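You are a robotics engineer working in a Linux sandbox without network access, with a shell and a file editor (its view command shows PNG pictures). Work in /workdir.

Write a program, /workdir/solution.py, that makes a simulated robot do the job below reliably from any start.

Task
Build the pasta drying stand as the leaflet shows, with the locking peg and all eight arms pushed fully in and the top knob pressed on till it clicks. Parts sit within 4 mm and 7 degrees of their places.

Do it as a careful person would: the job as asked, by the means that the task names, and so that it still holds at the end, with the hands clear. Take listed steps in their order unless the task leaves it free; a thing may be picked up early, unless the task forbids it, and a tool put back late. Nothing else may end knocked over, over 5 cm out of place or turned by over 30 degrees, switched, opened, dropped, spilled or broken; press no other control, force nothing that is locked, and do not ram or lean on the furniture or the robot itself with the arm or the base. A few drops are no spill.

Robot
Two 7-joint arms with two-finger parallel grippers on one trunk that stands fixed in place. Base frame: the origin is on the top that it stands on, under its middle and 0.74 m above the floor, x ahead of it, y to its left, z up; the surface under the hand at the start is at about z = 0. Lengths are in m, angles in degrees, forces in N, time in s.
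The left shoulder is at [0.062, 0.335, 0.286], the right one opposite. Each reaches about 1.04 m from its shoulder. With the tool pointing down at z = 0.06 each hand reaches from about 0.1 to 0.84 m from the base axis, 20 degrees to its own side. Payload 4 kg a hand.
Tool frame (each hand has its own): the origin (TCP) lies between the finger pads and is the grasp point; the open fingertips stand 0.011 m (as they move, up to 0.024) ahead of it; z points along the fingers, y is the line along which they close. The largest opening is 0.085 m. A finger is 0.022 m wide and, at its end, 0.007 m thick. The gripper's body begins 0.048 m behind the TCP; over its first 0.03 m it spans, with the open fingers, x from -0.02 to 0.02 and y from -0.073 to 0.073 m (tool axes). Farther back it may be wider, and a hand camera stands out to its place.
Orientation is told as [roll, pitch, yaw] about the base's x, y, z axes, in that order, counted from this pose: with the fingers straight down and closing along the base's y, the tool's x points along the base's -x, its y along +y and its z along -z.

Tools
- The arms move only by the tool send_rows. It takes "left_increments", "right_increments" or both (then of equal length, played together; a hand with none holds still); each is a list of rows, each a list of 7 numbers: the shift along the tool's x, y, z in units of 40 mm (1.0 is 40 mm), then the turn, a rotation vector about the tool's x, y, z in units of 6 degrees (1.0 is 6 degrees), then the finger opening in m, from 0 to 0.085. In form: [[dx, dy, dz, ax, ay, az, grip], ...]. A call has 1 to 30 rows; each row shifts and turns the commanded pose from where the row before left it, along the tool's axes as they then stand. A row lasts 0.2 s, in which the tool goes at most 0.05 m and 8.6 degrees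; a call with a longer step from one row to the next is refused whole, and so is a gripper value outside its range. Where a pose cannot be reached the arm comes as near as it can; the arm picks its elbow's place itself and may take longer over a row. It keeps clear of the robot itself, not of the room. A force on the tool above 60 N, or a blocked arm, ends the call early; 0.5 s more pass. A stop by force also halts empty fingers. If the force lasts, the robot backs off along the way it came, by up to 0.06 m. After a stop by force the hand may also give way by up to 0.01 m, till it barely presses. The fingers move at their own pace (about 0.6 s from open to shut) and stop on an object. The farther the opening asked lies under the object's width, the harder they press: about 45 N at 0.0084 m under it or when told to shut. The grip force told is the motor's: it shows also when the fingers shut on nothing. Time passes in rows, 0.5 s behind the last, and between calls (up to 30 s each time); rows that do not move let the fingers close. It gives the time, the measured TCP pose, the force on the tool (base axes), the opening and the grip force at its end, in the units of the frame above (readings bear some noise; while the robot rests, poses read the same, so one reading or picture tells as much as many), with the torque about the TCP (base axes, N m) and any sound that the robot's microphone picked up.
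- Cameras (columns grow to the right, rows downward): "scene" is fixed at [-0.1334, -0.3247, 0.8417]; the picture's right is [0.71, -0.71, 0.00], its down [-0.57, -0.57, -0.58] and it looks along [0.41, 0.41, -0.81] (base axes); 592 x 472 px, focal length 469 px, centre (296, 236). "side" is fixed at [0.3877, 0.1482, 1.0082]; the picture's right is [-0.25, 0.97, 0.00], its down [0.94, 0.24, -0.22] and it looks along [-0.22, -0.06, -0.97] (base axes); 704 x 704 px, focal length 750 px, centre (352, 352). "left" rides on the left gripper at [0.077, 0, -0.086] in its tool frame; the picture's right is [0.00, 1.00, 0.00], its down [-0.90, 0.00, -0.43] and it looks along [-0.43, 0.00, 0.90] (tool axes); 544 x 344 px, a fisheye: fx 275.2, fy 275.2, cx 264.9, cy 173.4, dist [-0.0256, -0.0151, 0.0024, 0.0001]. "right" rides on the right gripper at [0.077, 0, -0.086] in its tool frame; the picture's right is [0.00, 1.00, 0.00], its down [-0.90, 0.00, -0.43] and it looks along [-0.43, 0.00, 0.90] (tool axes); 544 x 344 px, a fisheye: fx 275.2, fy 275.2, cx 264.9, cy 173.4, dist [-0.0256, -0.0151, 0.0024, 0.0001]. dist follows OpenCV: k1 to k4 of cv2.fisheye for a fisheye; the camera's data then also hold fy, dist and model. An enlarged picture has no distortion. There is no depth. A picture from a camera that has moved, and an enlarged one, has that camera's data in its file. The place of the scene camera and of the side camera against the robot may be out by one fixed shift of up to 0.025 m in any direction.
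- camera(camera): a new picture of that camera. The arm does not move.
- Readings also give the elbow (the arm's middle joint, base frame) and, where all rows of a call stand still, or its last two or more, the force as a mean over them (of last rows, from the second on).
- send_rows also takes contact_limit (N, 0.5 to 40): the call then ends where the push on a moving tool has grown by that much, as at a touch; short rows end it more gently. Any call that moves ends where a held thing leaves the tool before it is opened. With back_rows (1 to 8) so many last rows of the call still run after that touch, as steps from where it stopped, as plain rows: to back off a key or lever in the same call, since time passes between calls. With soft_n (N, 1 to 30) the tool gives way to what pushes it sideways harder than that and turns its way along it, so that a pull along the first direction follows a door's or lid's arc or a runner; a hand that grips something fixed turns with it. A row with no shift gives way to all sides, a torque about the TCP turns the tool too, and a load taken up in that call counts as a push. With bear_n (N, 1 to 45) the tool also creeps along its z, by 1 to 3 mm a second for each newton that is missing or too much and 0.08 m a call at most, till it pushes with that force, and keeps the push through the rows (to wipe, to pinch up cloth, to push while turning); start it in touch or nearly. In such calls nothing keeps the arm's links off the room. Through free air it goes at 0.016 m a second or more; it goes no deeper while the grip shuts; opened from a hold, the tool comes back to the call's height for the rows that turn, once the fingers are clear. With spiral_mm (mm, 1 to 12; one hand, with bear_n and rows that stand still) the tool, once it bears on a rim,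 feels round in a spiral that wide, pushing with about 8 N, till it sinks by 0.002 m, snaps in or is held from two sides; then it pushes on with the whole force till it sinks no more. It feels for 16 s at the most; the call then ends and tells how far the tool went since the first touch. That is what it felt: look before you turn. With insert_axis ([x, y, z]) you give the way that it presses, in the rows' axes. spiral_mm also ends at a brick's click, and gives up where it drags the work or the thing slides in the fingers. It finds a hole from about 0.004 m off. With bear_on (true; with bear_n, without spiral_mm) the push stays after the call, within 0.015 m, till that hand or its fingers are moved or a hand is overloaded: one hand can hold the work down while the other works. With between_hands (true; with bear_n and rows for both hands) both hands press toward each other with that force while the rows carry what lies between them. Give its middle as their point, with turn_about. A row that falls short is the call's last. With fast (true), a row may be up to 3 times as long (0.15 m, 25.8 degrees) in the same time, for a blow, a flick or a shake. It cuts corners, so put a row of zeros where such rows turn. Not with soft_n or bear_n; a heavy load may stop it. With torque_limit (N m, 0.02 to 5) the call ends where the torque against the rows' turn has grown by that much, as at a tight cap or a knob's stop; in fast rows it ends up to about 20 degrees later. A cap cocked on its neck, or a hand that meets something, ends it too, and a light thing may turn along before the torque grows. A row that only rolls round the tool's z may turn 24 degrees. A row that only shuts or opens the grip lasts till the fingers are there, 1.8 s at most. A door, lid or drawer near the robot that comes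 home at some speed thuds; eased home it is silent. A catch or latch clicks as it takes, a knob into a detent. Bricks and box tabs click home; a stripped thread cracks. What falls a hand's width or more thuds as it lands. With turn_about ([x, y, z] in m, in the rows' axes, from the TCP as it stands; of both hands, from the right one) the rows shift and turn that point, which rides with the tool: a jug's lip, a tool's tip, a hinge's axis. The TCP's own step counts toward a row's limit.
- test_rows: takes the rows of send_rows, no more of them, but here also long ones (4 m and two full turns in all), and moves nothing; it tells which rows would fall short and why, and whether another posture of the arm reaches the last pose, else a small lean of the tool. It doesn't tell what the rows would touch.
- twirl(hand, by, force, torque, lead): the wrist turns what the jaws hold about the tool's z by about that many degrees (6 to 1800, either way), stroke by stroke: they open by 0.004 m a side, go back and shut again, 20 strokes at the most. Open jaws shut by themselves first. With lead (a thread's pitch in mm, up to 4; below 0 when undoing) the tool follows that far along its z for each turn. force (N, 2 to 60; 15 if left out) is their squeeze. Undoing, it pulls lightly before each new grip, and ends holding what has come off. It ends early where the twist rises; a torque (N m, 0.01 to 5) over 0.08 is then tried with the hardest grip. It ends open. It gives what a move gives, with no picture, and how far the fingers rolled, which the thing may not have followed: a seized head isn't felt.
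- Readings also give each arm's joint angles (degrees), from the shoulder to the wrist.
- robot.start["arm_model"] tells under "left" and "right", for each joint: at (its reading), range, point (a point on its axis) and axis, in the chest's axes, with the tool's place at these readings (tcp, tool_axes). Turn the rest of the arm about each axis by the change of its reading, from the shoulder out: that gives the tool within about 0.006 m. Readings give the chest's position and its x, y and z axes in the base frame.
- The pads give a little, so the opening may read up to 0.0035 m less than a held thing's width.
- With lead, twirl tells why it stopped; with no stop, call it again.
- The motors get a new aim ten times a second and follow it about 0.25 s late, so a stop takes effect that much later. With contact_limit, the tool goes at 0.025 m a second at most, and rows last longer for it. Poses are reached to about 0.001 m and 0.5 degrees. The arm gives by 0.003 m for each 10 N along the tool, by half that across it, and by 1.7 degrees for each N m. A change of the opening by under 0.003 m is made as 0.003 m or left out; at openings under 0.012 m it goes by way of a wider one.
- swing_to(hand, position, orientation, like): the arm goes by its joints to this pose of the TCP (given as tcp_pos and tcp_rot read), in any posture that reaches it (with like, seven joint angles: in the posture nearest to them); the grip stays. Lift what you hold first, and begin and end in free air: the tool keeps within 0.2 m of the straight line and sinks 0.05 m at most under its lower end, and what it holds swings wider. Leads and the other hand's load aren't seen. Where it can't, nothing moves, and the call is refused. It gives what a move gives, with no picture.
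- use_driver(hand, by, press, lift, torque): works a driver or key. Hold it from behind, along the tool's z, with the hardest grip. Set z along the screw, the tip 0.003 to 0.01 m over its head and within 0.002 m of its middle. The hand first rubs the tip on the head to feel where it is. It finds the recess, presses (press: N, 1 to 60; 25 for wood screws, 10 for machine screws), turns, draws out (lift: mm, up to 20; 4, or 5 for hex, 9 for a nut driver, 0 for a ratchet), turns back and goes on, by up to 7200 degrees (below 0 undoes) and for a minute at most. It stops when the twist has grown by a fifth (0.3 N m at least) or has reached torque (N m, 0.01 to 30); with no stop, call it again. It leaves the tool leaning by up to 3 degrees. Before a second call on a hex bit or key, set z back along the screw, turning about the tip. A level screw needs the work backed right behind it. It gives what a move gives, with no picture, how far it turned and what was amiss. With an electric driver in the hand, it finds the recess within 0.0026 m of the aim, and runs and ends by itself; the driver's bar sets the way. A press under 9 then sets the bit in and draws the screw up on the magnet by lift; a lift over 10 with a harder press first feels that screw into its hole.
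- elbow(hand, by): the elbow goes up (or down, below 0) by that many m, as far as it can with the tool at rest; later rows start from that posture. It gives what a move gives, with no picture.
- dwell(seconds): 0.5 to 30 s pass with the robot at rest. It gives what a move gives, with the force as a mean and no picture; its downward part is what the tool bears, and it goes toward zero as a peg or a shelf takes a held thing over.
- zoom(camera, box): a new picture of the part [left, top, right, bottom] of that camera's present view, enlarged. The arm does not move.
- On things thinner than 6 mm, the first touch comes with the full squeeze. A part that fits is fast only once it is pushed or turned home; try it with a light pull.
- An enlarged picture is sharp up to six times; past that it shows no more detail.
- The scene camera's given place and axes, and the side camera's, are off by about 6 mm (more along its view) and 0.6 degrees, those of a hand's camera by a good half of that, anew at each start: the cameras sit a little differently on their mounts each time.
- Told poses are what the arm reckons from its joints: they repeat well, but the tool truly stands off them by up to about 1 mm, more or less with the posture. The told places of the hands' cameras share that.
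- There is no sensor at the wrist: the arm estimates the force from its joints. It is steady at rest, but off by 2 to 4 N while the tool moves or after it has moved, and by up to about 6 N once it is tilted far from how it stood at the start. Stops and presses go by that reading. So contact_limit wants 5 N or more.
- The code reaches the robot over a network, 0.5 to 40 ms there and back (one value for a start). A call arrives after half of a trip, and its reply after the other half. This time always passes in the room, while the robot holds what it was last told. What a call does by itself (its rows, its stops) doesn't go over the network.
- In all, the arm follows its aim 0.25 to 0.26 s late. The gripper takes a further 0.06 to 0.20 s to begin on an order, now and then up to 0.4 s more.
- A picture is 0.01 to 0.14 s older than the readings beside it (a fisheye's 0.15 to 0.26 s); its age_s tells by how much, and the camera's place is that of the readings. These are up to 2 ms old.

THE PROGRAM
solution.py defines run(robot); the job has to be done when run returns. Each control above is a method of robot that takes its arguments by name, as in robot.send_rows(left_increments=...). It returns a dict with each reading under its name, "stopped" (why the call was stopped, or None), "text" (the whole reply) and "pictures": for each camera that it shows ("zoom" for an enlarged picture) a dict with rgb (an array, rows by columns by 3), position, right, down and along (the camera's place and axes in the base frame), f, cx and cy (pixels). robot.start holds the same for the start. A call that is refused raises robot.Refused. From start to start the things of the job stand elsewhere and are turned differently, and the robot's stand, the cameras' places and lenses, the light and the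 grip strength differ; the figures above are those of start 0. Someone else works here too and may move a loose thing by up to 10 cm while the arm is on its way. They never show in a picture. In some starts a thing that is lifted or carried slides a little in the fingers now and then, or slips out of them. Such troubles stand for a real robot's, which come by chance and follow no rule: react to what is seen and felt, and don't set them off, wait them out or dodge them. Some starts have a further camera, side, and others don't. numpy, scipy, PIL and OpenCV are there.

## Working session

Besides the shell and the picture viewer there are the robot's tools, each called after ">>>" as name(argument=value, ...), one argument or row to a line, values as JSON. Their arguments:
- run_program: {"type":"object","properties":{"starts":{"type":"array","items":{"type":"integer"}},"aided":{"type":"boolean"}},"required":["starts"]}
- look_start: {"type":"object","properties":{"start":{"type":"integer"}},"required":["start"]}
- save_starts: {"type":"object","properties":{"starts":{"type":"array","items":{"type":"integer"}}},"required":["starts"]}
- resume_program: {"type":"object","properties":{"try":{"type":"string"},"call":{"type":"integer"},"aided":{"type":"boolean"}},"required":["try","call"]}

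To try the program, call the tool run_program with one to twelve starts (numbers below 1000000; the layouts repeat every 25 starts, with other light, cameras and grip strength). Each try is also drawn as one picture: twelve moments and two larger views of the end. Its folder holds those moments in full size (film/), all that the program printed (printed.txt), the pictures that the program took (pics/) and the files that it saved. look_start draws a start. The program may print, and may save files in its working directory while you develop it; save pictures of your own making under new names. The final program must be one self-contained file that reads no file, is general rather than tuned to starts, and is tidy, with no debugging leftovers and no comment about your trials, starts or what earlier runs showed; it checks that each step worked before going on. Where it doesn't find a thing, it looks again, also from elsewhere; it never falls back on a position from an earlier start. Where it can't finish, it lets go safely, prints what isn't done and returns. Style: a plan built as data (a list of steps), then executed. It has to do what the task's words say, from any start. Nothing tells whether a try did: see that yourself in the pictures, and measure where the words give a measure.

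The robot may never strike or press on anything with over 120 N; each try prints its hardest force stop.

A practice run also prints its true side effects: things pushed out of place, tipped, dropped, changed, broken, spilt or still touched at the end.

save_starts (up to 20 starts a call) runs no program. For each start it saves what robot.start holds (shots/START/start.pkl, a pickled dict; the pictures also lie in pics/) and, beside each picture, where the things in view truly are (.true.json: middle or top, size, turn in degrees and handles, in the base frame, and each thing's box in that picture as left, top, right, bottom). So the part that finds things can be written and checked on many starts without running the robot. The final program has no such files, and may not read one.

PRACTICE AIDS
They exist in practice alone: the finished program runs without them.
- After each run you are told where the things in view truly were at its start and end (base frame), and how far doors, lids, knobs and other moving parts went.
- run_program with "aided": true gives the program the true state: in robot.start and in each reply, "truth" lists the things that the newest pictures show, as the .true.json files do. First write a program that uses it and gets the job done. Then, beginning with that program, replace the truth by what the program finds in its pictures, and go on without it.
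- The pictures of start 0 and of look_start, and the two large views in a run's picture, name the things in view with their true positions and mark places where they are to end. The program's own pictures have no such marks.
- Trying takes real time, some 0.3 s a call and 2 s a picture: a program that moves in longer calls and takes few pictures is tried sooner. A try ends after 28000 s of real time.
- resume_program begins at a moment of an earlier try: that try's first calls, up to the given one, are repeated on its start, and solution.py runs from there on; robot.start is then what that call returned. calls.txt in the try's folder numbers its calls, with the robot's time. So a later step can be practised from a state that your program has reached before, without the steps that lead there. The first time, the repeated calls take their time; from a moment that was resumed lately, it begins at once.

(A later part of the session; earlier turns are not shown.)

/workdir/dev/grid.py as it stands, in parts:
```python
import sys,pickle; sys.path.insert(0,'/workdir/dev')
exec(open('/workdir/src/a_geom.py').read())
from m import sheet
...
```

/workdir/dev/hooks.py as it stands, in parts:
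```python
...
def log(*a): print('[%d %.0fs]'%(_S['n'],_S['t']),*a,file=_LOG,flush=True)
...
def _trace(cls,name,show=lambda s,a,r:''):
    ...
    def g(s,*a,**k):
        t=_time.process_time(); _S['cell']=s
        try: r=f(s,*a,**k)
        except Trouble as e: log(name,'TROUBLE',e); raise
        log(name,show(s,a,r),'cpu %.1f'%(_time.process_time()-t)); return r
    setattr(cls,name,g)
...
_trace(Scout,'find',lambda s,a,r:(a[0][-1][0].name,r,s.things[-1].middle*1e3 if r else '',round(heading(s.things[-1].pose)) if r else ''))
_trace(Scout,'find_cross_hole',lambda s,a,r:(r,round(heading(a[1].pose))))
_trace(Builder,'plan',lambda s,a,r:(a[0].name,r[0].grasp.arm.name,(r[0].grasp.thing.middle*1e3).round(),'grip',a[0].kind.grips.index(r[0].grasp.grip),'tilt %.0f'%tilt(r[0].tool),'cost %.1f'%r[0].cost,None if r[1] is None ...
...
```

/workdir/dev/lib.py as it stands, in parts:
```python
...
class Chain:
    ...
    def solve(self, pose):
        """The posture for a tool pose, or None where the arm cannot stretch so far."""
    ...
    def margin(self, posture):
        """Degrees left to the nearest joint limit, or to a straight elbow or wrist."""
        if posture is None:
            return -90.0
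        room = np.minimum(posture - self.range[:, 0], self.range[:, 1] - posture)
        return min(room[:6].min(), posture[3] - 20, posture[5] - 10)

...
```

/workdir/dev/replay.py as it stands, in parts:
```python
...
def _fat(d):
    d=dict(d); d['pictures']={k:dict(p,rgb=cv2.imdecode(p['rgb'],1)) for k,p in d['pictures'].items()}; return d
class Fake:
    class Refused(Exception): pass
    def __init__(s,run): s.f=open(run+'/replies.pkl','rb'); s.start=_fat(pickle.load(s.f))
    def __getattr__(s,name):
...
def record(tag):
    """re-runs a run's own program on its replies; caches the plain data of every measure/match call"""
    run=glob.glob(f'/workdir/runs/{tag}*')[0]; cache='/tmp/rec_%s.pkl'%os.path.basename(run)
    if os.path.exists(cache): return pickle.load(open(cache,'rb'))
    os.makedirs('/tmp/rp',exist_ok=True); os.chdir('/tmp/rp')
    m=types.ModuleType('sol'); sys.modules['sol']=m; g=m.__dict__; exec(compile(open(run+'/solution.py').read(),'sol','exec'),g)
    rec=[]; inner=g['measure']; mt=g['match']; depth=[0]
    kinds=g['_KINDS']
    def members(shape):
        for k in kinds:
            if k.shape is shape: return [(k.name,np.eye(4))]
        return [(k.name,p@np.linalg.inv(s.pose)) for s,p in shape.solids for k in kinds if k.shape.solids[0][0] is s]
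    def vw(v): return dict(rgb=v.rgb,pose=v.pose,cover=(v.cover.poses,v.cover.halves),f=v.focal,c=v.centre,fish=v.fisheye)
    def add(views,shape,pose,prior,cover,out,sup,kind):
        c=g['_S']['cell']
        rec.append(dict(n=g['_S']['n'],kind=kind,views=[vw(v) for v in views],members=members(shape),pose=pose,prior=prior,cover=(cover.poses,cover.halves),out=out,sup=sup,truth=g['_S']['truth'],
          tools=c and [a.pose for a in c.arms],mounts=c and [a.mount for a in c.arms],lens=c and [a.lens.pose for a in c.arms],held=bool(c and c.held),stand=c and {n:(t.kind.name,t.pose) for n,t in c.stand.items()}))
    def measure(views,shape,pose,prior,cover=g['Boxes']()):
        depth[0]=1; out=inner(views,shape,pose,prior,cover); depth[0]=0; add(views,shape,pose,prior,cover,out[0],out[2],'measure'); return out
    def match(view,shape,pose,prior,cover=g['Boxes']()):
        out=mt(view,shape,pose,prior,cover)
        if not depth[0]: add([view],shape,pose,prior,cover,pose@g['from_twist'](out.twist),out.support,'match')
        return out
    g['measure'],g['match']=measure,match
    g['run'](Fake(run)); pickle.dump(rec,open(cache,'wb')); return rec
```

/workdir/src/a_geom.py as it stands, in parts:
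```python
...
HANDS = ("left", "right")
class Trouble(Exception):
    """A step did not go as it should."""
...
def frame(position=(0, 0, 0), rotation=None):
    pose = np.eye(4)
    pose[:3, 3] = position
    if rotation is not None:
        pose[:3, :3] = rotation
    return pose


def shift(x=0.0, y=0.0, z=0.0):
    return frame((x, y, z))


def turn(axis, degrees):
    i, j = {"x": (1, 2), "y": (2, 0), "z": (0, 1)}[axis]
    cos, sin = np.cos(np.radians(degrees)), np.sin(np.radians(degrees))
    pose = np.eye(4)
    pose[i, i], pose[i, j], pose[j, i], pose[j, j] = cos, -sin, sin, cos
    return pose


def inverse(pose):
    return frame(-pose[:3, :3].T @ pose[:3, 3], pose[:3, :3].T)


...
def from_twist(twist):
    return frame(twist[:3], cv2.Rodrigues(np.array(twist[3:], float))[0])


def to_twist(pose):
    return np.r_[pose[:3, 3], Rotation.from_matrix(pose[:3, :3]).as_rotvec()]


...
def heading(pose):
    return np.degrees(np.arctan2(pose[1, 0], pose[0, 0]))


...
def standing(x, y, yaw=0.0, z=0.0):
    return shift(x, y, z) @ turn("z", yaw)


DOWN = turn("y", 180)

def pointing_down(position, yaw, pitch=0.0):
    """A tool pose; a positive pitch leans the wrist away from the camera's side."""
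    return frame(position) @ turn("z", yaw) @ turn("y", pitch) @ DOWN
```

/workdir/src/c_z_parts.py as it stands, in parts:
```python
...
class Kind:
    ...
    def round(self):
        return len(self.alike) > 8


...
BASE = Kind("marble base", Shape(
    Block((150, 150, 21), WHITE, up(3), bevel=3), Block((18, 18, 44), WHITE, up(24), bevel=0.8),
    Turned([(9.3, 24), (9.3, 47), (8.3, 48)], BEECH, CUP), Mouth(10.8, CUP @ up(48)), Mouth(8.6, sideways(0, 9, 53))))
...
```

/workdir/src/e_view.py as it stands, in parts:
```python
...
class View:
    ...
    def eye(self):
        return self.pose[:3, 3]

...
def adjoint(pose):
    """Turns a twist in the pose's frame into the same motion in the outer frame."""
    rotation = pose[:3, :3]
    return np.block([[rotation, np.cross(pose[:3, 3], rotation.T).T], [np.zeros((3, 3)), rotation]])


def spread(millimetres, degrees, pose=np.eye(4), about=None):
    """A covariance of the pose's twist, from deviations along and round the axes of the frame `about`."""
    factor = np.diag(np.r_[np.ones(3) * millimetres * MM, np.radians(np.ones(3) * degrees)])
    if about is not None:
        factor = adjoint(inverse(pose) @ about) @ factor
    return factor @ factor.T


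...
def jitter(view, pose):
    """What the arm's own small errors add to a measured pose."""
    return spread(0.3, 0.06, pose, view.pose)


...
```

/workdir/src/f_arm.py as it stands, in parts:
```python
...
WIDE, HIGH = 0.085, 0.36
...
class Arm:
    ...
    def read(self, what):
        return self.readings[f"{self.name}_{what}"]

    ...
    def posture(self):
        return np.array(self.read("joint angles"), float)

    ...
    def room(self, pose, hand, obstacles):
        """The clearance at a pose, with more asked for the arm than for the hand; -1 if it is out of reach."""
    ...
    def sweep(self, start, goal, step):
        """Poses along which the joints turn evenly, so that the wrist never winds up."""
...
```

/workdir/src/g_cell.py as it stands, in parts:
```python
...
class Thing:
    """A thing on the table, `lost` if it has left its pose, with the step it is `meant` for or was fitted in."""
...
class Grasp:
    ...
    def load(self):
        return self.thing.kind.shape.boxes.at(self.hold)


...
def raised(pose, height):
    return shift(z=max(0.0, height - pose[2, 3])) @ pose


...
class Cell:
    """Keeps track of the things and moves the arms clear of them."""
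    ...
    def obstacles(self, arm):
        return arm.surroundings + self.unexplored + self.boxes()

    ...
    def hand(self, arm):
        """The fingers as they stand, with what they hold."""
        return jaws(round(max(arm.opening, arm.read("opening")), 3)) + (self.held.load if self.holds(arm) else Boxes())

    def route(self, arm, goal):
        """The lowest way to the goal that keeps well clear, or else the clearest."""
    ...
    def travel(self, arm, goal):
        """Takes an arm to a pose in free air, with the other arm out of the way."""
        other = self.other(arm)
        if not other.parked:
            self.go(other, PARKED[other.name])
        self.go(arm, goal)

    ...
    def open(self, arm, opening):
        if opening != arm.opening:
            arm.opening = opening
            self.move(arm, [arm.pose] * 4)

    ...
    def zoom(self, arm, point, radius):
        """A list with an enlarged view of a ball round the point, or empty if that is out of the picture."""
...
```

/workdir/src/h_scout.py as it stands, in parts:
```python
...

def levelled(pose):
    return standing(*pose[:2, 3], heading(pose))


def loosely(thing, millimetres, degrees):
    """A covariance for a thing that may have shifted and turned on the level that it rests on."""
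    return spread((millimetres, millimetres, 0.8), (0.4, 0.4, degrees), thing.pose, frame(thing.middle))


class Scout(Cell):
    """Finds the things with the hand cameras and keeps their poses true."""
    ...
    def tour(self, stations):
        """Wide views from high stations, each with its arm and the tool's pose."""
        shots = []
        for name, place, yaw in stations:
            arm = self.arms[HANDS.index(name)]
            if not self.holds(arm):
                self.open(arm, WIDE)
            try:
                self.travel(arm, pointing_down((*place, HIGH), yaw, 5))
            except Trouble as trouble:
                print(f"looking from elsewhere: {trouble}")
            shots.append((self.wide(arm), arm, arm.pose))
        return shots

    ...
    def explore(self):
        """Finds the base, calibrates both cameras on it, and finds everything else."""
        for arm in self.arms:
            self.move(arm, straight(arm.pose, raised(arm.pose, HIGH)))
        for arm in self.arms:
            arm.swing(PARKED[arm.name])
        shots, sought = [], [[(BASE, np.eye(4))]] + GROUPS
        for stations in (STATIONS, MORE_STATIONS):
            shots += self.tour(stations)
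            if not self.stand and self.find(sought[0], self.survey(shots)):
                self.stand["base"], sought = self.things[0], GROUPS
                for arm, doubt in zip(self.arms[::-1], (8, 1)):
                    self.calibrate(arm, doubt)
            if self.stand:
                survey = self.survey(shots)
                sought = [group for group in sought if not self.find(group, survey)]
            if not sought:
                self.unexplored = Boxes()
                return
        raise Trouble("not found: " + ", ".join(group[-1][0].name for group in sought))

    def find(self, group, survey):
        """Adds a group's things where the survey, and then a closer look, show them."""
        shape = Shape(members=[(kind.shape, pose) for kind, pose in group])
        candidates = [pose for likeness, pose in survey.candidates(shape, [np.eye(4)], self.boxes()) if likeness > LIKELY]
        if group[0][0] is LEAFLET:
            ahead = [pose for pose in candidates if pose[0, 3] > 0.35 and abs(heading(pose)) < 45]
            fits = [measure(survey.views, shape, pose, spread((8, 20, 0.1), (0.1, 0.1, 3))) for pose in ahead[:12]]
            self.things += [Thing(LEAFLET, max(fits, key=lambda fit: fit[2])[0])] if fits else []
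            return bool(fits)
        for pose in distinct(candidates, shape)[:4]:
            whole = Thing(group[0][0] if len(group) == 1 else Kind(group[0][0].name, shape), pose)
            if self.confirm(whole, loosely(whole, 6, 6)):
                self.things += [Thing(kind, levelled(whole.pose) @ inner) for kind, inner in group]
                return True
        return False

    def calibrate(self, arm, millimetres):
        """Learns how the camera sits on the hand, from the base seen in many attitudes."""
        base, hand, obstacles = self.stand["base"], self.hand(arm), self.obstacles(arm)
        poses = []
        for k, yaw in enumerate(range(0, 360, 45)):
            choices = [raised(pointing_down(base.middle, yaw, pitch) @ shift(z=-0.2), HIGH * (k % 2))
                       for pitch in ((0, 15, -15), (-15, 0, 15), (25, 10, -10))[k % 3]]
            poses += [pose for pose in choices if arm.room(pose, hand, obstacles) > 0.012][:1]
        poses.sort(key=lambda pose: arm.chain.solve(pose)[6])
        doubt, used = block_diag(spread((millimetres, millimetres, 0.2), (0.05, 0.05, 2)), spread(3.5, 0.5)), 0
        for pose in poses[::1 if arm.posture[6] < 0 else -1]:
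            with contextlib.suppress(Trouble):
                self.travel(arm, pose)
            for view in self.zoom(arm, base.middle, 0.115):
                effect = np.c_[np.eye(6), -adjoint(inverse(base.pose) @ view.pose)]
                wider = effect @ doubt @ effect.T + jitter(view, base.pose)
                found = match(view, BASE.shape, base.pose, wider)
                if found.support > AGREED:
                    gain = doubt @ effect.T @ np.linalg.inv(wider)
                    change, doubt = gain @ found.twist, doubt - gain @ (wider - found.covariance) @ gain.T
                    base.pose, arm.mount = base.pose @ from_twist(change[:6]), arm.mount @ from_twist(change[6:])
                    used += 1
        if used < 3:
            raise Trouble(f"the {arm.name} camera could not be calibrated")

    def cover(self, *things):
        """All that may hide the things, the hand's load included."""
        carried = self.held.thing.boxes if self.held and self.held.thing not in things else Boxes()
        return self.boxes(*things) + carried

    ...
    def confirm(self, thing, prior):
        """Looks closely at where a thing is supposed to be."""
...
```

View /tmp/a.png

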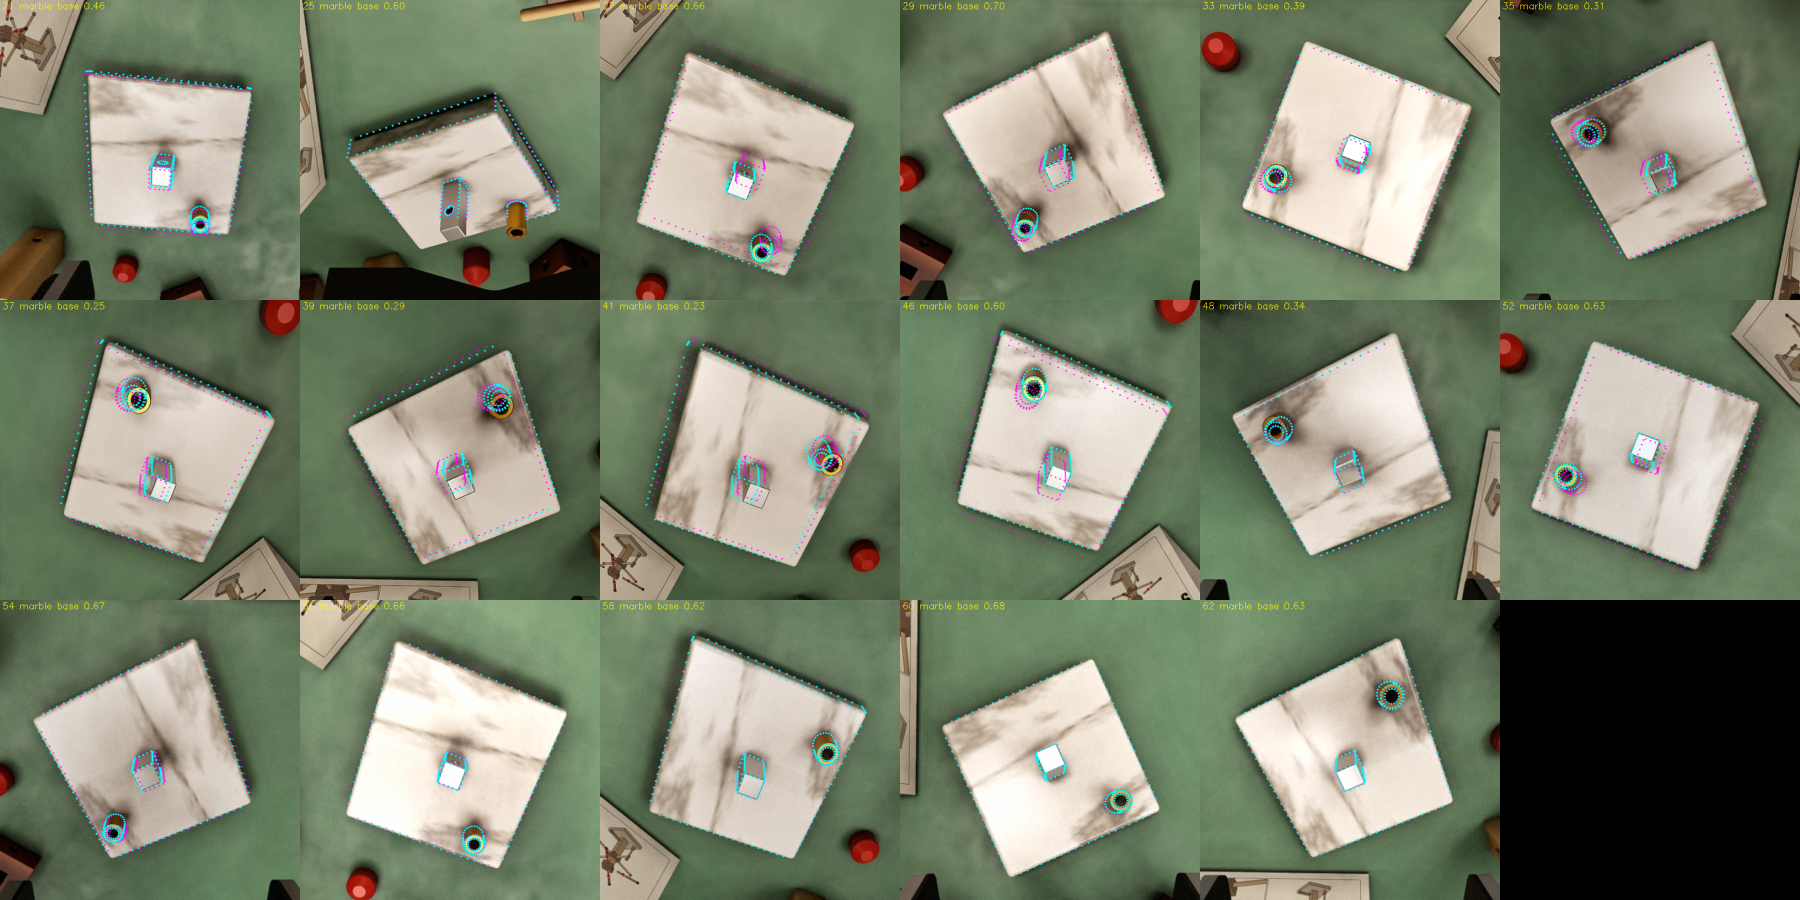

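```bash
cd /workdir && python3 - <<'EOF'
p='/workdir/src/a_geom.py'; s=open(p).read()
s=s.replace("    return frame(-pose[:3, :3].T @ pose[:3, 3], pose[:3, :3].T)\n","    return np.linalg.inv(pose)\n")
open(p,'w').write(s)
p='/workdir/src/e_view.py'; s=open(p).read()
s+='''

def hand_eye(shots, shape, pose, mount):
    """A camera's mount and the pose of a shape on the table, from views of it with the tool's pose at each.

    Also gives the number of views that agree with the result.
    """
    for millimetres, degrees in ((6, 1.2), (4, 0.8), (1.5, 0.3)):
        prior, sightings = spread(millimetres, degrees), []
        for view, tool in shots:
            view.pose = tool @ mount
            found = match(view, shape, pose, prior)
            if found.support > 0.4:
                doubt = np.linalg.inv(np.linalg.inv(found.covariance) - 0.999 * np.linalg.inv(prior))
                sightings.append((np.c_[np.eye(6), -adjoint(inverse(pose) @ view.pose)],
                                  doubt @ np.linalg.solve(found.covariance, found.twist),
                                  np.linalg.inv(doubt + jitter(view, pose))))
        stiffness = np.linalg.inv(block_diag(spread((10, 10, 0.1), (0.03, 0.03, 3)), spread(5, 0.6)))
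        change, weights = np.zeros(12), np.ones(len(sightings))
        for _ in range(10 * bool(sightings)):
            terms = [(weight * effect.T @ trust @ effect, weight * effect.T @ trust @ twist)
                     for weight, (effect, twist, trust) in zip(weights, sightings)]
            change = np.linalg.solve(sum(term[0] for term in terms) + stiffness, sum(term[1] for term in terms))
            weights = np.array([1 / (1 + (twist - effect @ change) @ trust @ (twist - effect @ change) / 12)
                                for effect, twist, trust in sightings])
        pose, mount = levelled(pose @ from_twist(change[:6])), mount @ from_twist(change[6:])
    return mount, pose, (weights > 0.3).sum()
'''
open(p,'w').write(s)
p='/workdir/src/h_scout.py'; s=open(p).read()
s=s.replace('''def levelled(pose):
    return standing(*pose[:2, 3], heading(pose))


''','')
a=s.index("        doubt, used = block_diag"); z=s.index("    def cover(")
s=s[:a]+'''        shots = []
        for pose in poses[::1 if arm.posture[6] < 0 else -1]:
            with contextlib.suppress(Trouble):
                self.travel(arm, pose)
                shots += [(view, arm.pose) for view in self.zoom(arm, base.middle, 0.115)]
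        mount, pose, agreeing = hand_eye(shots, BASE.shape, base.pose, arm.mount)
        if agreeing < 4:
            raise Trouble(f"the {arm.name} camera could not be calibrated")
        arm.mount, base.pose = mount, pose

'''+s[z:]
s=s.replace("def calibrate(self, arm, millimetres):","def calibrate(self, arm):").replace('''                for arm, doubt in zip(self.arms[::-1], (8, 1)):
                    self.calibrate(arm, doubt)
''','''                for arm in sorted(self.arms, key=lambda arm: arm.parked):
                    self.calibrate(arm)
''')
s=s.replace("if self.confirm(whole, loosely(whole, 6, 6)):","if self.confirm(whole, loosely(whole, 6, 6) if self.stand else spread(6, (1, 1, 4))):")
open(p,'w').write(s)
p='/workdir/src/a_geom.py'; s=open(p).read()
s=s.replace('''DOWN = turn("y", 180)''','''def levelled(pose):
    return standing(*pose[:2, 3], heading(pose))


DOWN = turn("y", 180)''')
open(p,'w').write(s)
p='/workdir/dev/hooks.py'; s=open(p).read()
s=s.replace("_trace(Scout,'find_cross_hole'","""_T=Trouble.__init__
def _tinit(s,*a): _T(s,*a); log('TROUBLE',*a)
Trouble.__init__=_tinit
_trace(Scout,'find_cross_hole'""").replace("""        try: r=f(s,*a,**k)
        except Trouble as e: log(name,'TROUBLE',e); raise
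""","        r=f(s,*a,**k)\n")
open(p,'w').write(s)
EOF
cat > dev/t_cal.py <<'EOF'
from base import *
import replay
def shots(tag):
    run=glob.glob(f'/workdir/runs/{tag}*')[0]; f=open(run+'/replies.pkl','rb'); st=replay._fat(pickle.load(f)); rd=dict(st); out={'left':[],'right':[]}
    R=type('R',(),dict(start=st)); c=Cell(R); n=0
    while n<66:
        name,kw,r=pickle.load(f); n+=1
        if isinstance(r,str): continue
        if name=='zoom':
            arm=c.arms[HANDS.index(kw['camera'])]; out[arm.name].append((c.view(arm,replay._fat(r)['pictures']['zoom']),arm.pose))
        elif name!='camera': c.readings.update(r)
    return c,out
for tag,b in(('017_start8',(.313,.088,-66)),('017_start7',(.333,.126,-122)),('016_start2',(.258,.0776,-60)),('016_start4',(.281,.080,None))):
    c,out=shots(tag)
    if b[2] is None: b=(*b[:2],[t for t in __import__('json').load(open('/workdir/shots/4/pics/000_scene.true.json'))['things'] if 'base' in t['name']][0]['yaw'])
    for arm in c.arms:
        for d in((0,0,0),(.006,-.005,2)):
            t=time.time(); m,p,k=hand_eye(out[arm.name],BASE.shape,standing(*np.add(b,d)),arm.mount); x=to_twist(inverse(arm.mount)@m)
            print(tag,arm.name,len(out[arm.name]),k,x[:3]*1e3,np.degrees(x[3:]),p[:2,3]*1e3,'%.2f'%heading(p),'%.1fs'%(time.time()-t))
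EOF
cd dev; python3 t_cal.py; sed -n 20,26p ../runs/017_start8/calls.txt; grep -E "^\[2[1-5] " ../runs/017_start8/log.txt | cut -c1-250
```

```text
017_start8 left 9 9 [-0.33  8.96 -5.92] [ 0.03 -0.12  0.32] [312.67  87.26] -66.06 1.3s
017_start8 left 9 9 [-0.33  8.96 -5.92] [ 0.03 -0.12  0.31] [312.67  87.25] -66.05 1.1s
017_start8 right 9 8 [-0.06 -0.63 -2.26] [-0.13  0.3   0.03] [312.86  87.27] -66.12 1.1s
017_start8 right 9 8 [-0.06 -0.63 -2.26] [-0.13  0.31  0.03] [312.87  87.27] -66.12 1.0s
017_start7 left 9 9 [-0.77  2.45  1.27] [0.04 0.17 0.14] [333.37 125.91] -121.60 1.0s
017_start7 left 9 9 [-0.76  2.46  1.27] [0.04 0.17 0.13] [333.37 125.91] -121.60 1.0s
017_start7 right 8 8 [ 3.02 -1.02 -0.39] [ 0.14 -0.47 -0.05] [333.35 126.3 ] -121.76 1.0s
017_start7 right 8 8 [ 3.02 -1.02 -0.39] [ 0.14 -0.47 -0.04] [333.35 126.3 ] -121.76 0.9s
016_start2 left 9 9 [ 4.54 -3.86 -4.09] [ 0.41  0.24 -0.39] [257.92  77.85] -60.19 1.3s
016_start2 left 9 9 [ 4.67 -3.96 -4.1 ] [ 0.4   0.22 -0.36] [257.91  77.85] -60.23 1.2s
016_start2 right 8 8 [  4.44  -1.8  -15.74] [-0.14 -0.44  0.47] [258.7   77.77] -60.34 1.1s
016_start2 right 8 8 [  4.37  -1.72 -15.72] [-0.13 -0.43  0.47] [258.7   77.75] -60.34 1.0s
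016_start4 left 9 9 [-2.31 -4.09  4.49] [0.56 0.12 0.18] [281.31  80.18] -69.53 1.2s
016_start4 left 9 9 [-2.29 -4.1   4.49] [0.56 0.12 0.19] [281.31  80.18] -69.53 1.2s
016_start4 right 9 8 [-0.28 -4.81 -3.67] [-0.08  0.05  0.51] [280.72  79.74] -69.73 1.2s
016_start4 right 9 8 [-0.32 -4.82 -3.68] [-0.08  0.06  0.51] [280.71  79.73] -69.73 1.1s
20 58.8 s send_rows
21 58.8 s zoom
22 60.6 s send_rows
23 63.8 s swing_to
24 65.2 s send_rows
25 65.2 s zoom
26 70.4 s send_rows
[21 59s]   measure marble base 1 sup 0.46 d [ 1.8  0.2 -3.1] [ 0.8 -0.7 -0.6] sd [0.5 0.5 0.4] err [ 2.2 -6.8 -1.6] tilt 0
[21 59s] find ('marble base', True, array([315.88,  80.98,  35.5 ]), -66) cpu 3.5
[23 64s]     swing_to left {} [0.2494, 0.5199, 0.36] F [-0.6, -0.4, 1.3] op 0.0853 
```

```bash
cd /workdir/dev && cat > t_r.py <<'EOF'
from base import *
import replay
run=glob.glob('/workdir/runs/017_start8')[0]; f=open(run+'/replies.pkl','rb'); st=replay._fat(pickle.load(f))
c=Scout(type('R',(),dict(start=st)))
for n in range(24):
    name,kw,r=pickle.load(f)
    if name not in('zoom','camera'): c.readings.update(r)
base=Thing(BASE,standing(.316,.081,-66)); c.things=[base]; arm=c.arms[1]; hand,ob=c.hand(arm),c.obstacles(arm)
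print(arm.posture)
for k,yaw in enumerate(range(0,360,45)):
    for pitch in ((0, 15, -15), (-15, 0, 15), (25, 10, -10))[k % 3]:
        g=raised(pointing_down(base.middle, yaw, pitch) @ shift(z=-0.2), HIGH * (k % 2))
        if arm.room(g,hand,ob)>.012:
            try: r=len(c.route(arm,g))
            except Trouble:
                e=raised(arm.pose,.4),raised(g,.4); p=arm.sweep(*e,.035); r=[round(arm.room(x,hand,ob)*1e3) for x in p],[round(arm.chain.margin(arm.chain.solve(x))) for x in p]
            print(yaw,pitch,arm.chain.solve(g).round(),r); break
EOF
python3 t_r.py
```

```text
[-31.1  -8.4  -1.8 104.3  -0.3  84.1 -60.7]
0 0 [ 58.  27.   0.  84.  -0.  68. 122.] 42
45 -15 [ 63.   6.   0.  92.   5.  68. 161.] 47Traceback (most recent call last):
  File "/workdir/dev/t_r.py", line 14, in <module>
    try: r=len(c.route(arm,g))
               ~~~~~~~^^^^^^^
  File "/workdir/src/g_cell.py", line 112, in route
    raise Trouble(f"the {arm.name} arm has no clear way")
base.Trouble: the right arm has no clear way

During handling of the above exception, another exception occurred:

Traceback (most recent call last):
  File "/workdir/dev/t_r.py", line 16, in <module>
    e=raised(arm.pose,.4),raised(g,.4); p=arm.sweep(*e,.035); r=[round(arm.room(x,hand,ob)*1e3) for x in p],[round(arm.chain.margin(arm.chain.solve(x))) for x in p]
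                                                                                                         ^
TypeError: 'NoneType' object is not iterable
```

```bash
cd /workdir/dev && python3 - <<'EOF'
s=open('t_r.py').read()
s=s.replace("e=raised(arm.pose,.4),raised(g,.4); p=arm.sweep(*e,.035); r=[round(arm.room(x,hand,ob)*1e3) for x in p],[round(arm.chain.margin(arm.chain.solve(x))) for x in p]",
"""r=g[:3,3],arm.room(g,hand,ob)
                for h in(0,.28,.36):
                    e=raised(arm.pose,h),raised(g,h); p=arm.sweep(*e,.035); print('  ',h,p and [round(arm.room(x,hand,ob)*1e3) for x in p],p and [round(x[2,3]*1e3) for x in p[::3]])""")
open('t_r.py','w').write(s)
EOF
python3 t_r.py
```

```text
[-31.1  -8.4  -1.8 104.3  -0.3  84.1 -60.7]
0 0 [ 58.  27.   0.  84.  -0.  68. 122.] 42
45 -15 [ 63.   6.   0.  92.   5.  68. 161.] 47
   0 [48, 48, 48, 48, 48, 48, 48, 48, 48, 48, 48, 48, 48, 46, 40, 33, 26, 18, 10, 2, -7, -16, -13, -3, 3, 25, 33, 22] [363, 369, 369, 363, 351, 334, 311, 284, 252, 217]
   0.28 None None
   0.36 None None
90 25 [  68.   59.    0.   31.   10.  113. -156.] (array([0.32, 0.17, 0.22]), np.float64(0.022143370870779167))
135 0 [  58.   24.    0.   66.   -0.   90. -103.] 21
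180 0 [ 58.  27.   0.  84.  -0.  68. -58.] 22
225 25 [ 68.  -4.   0. 106.  12.  55. -28.] 21
270 0 [58. 27.  0. 84. -0. 68. 32.] 29
315 -15 [72. 31.  0. 57. 14. 99. 64.] 35
```

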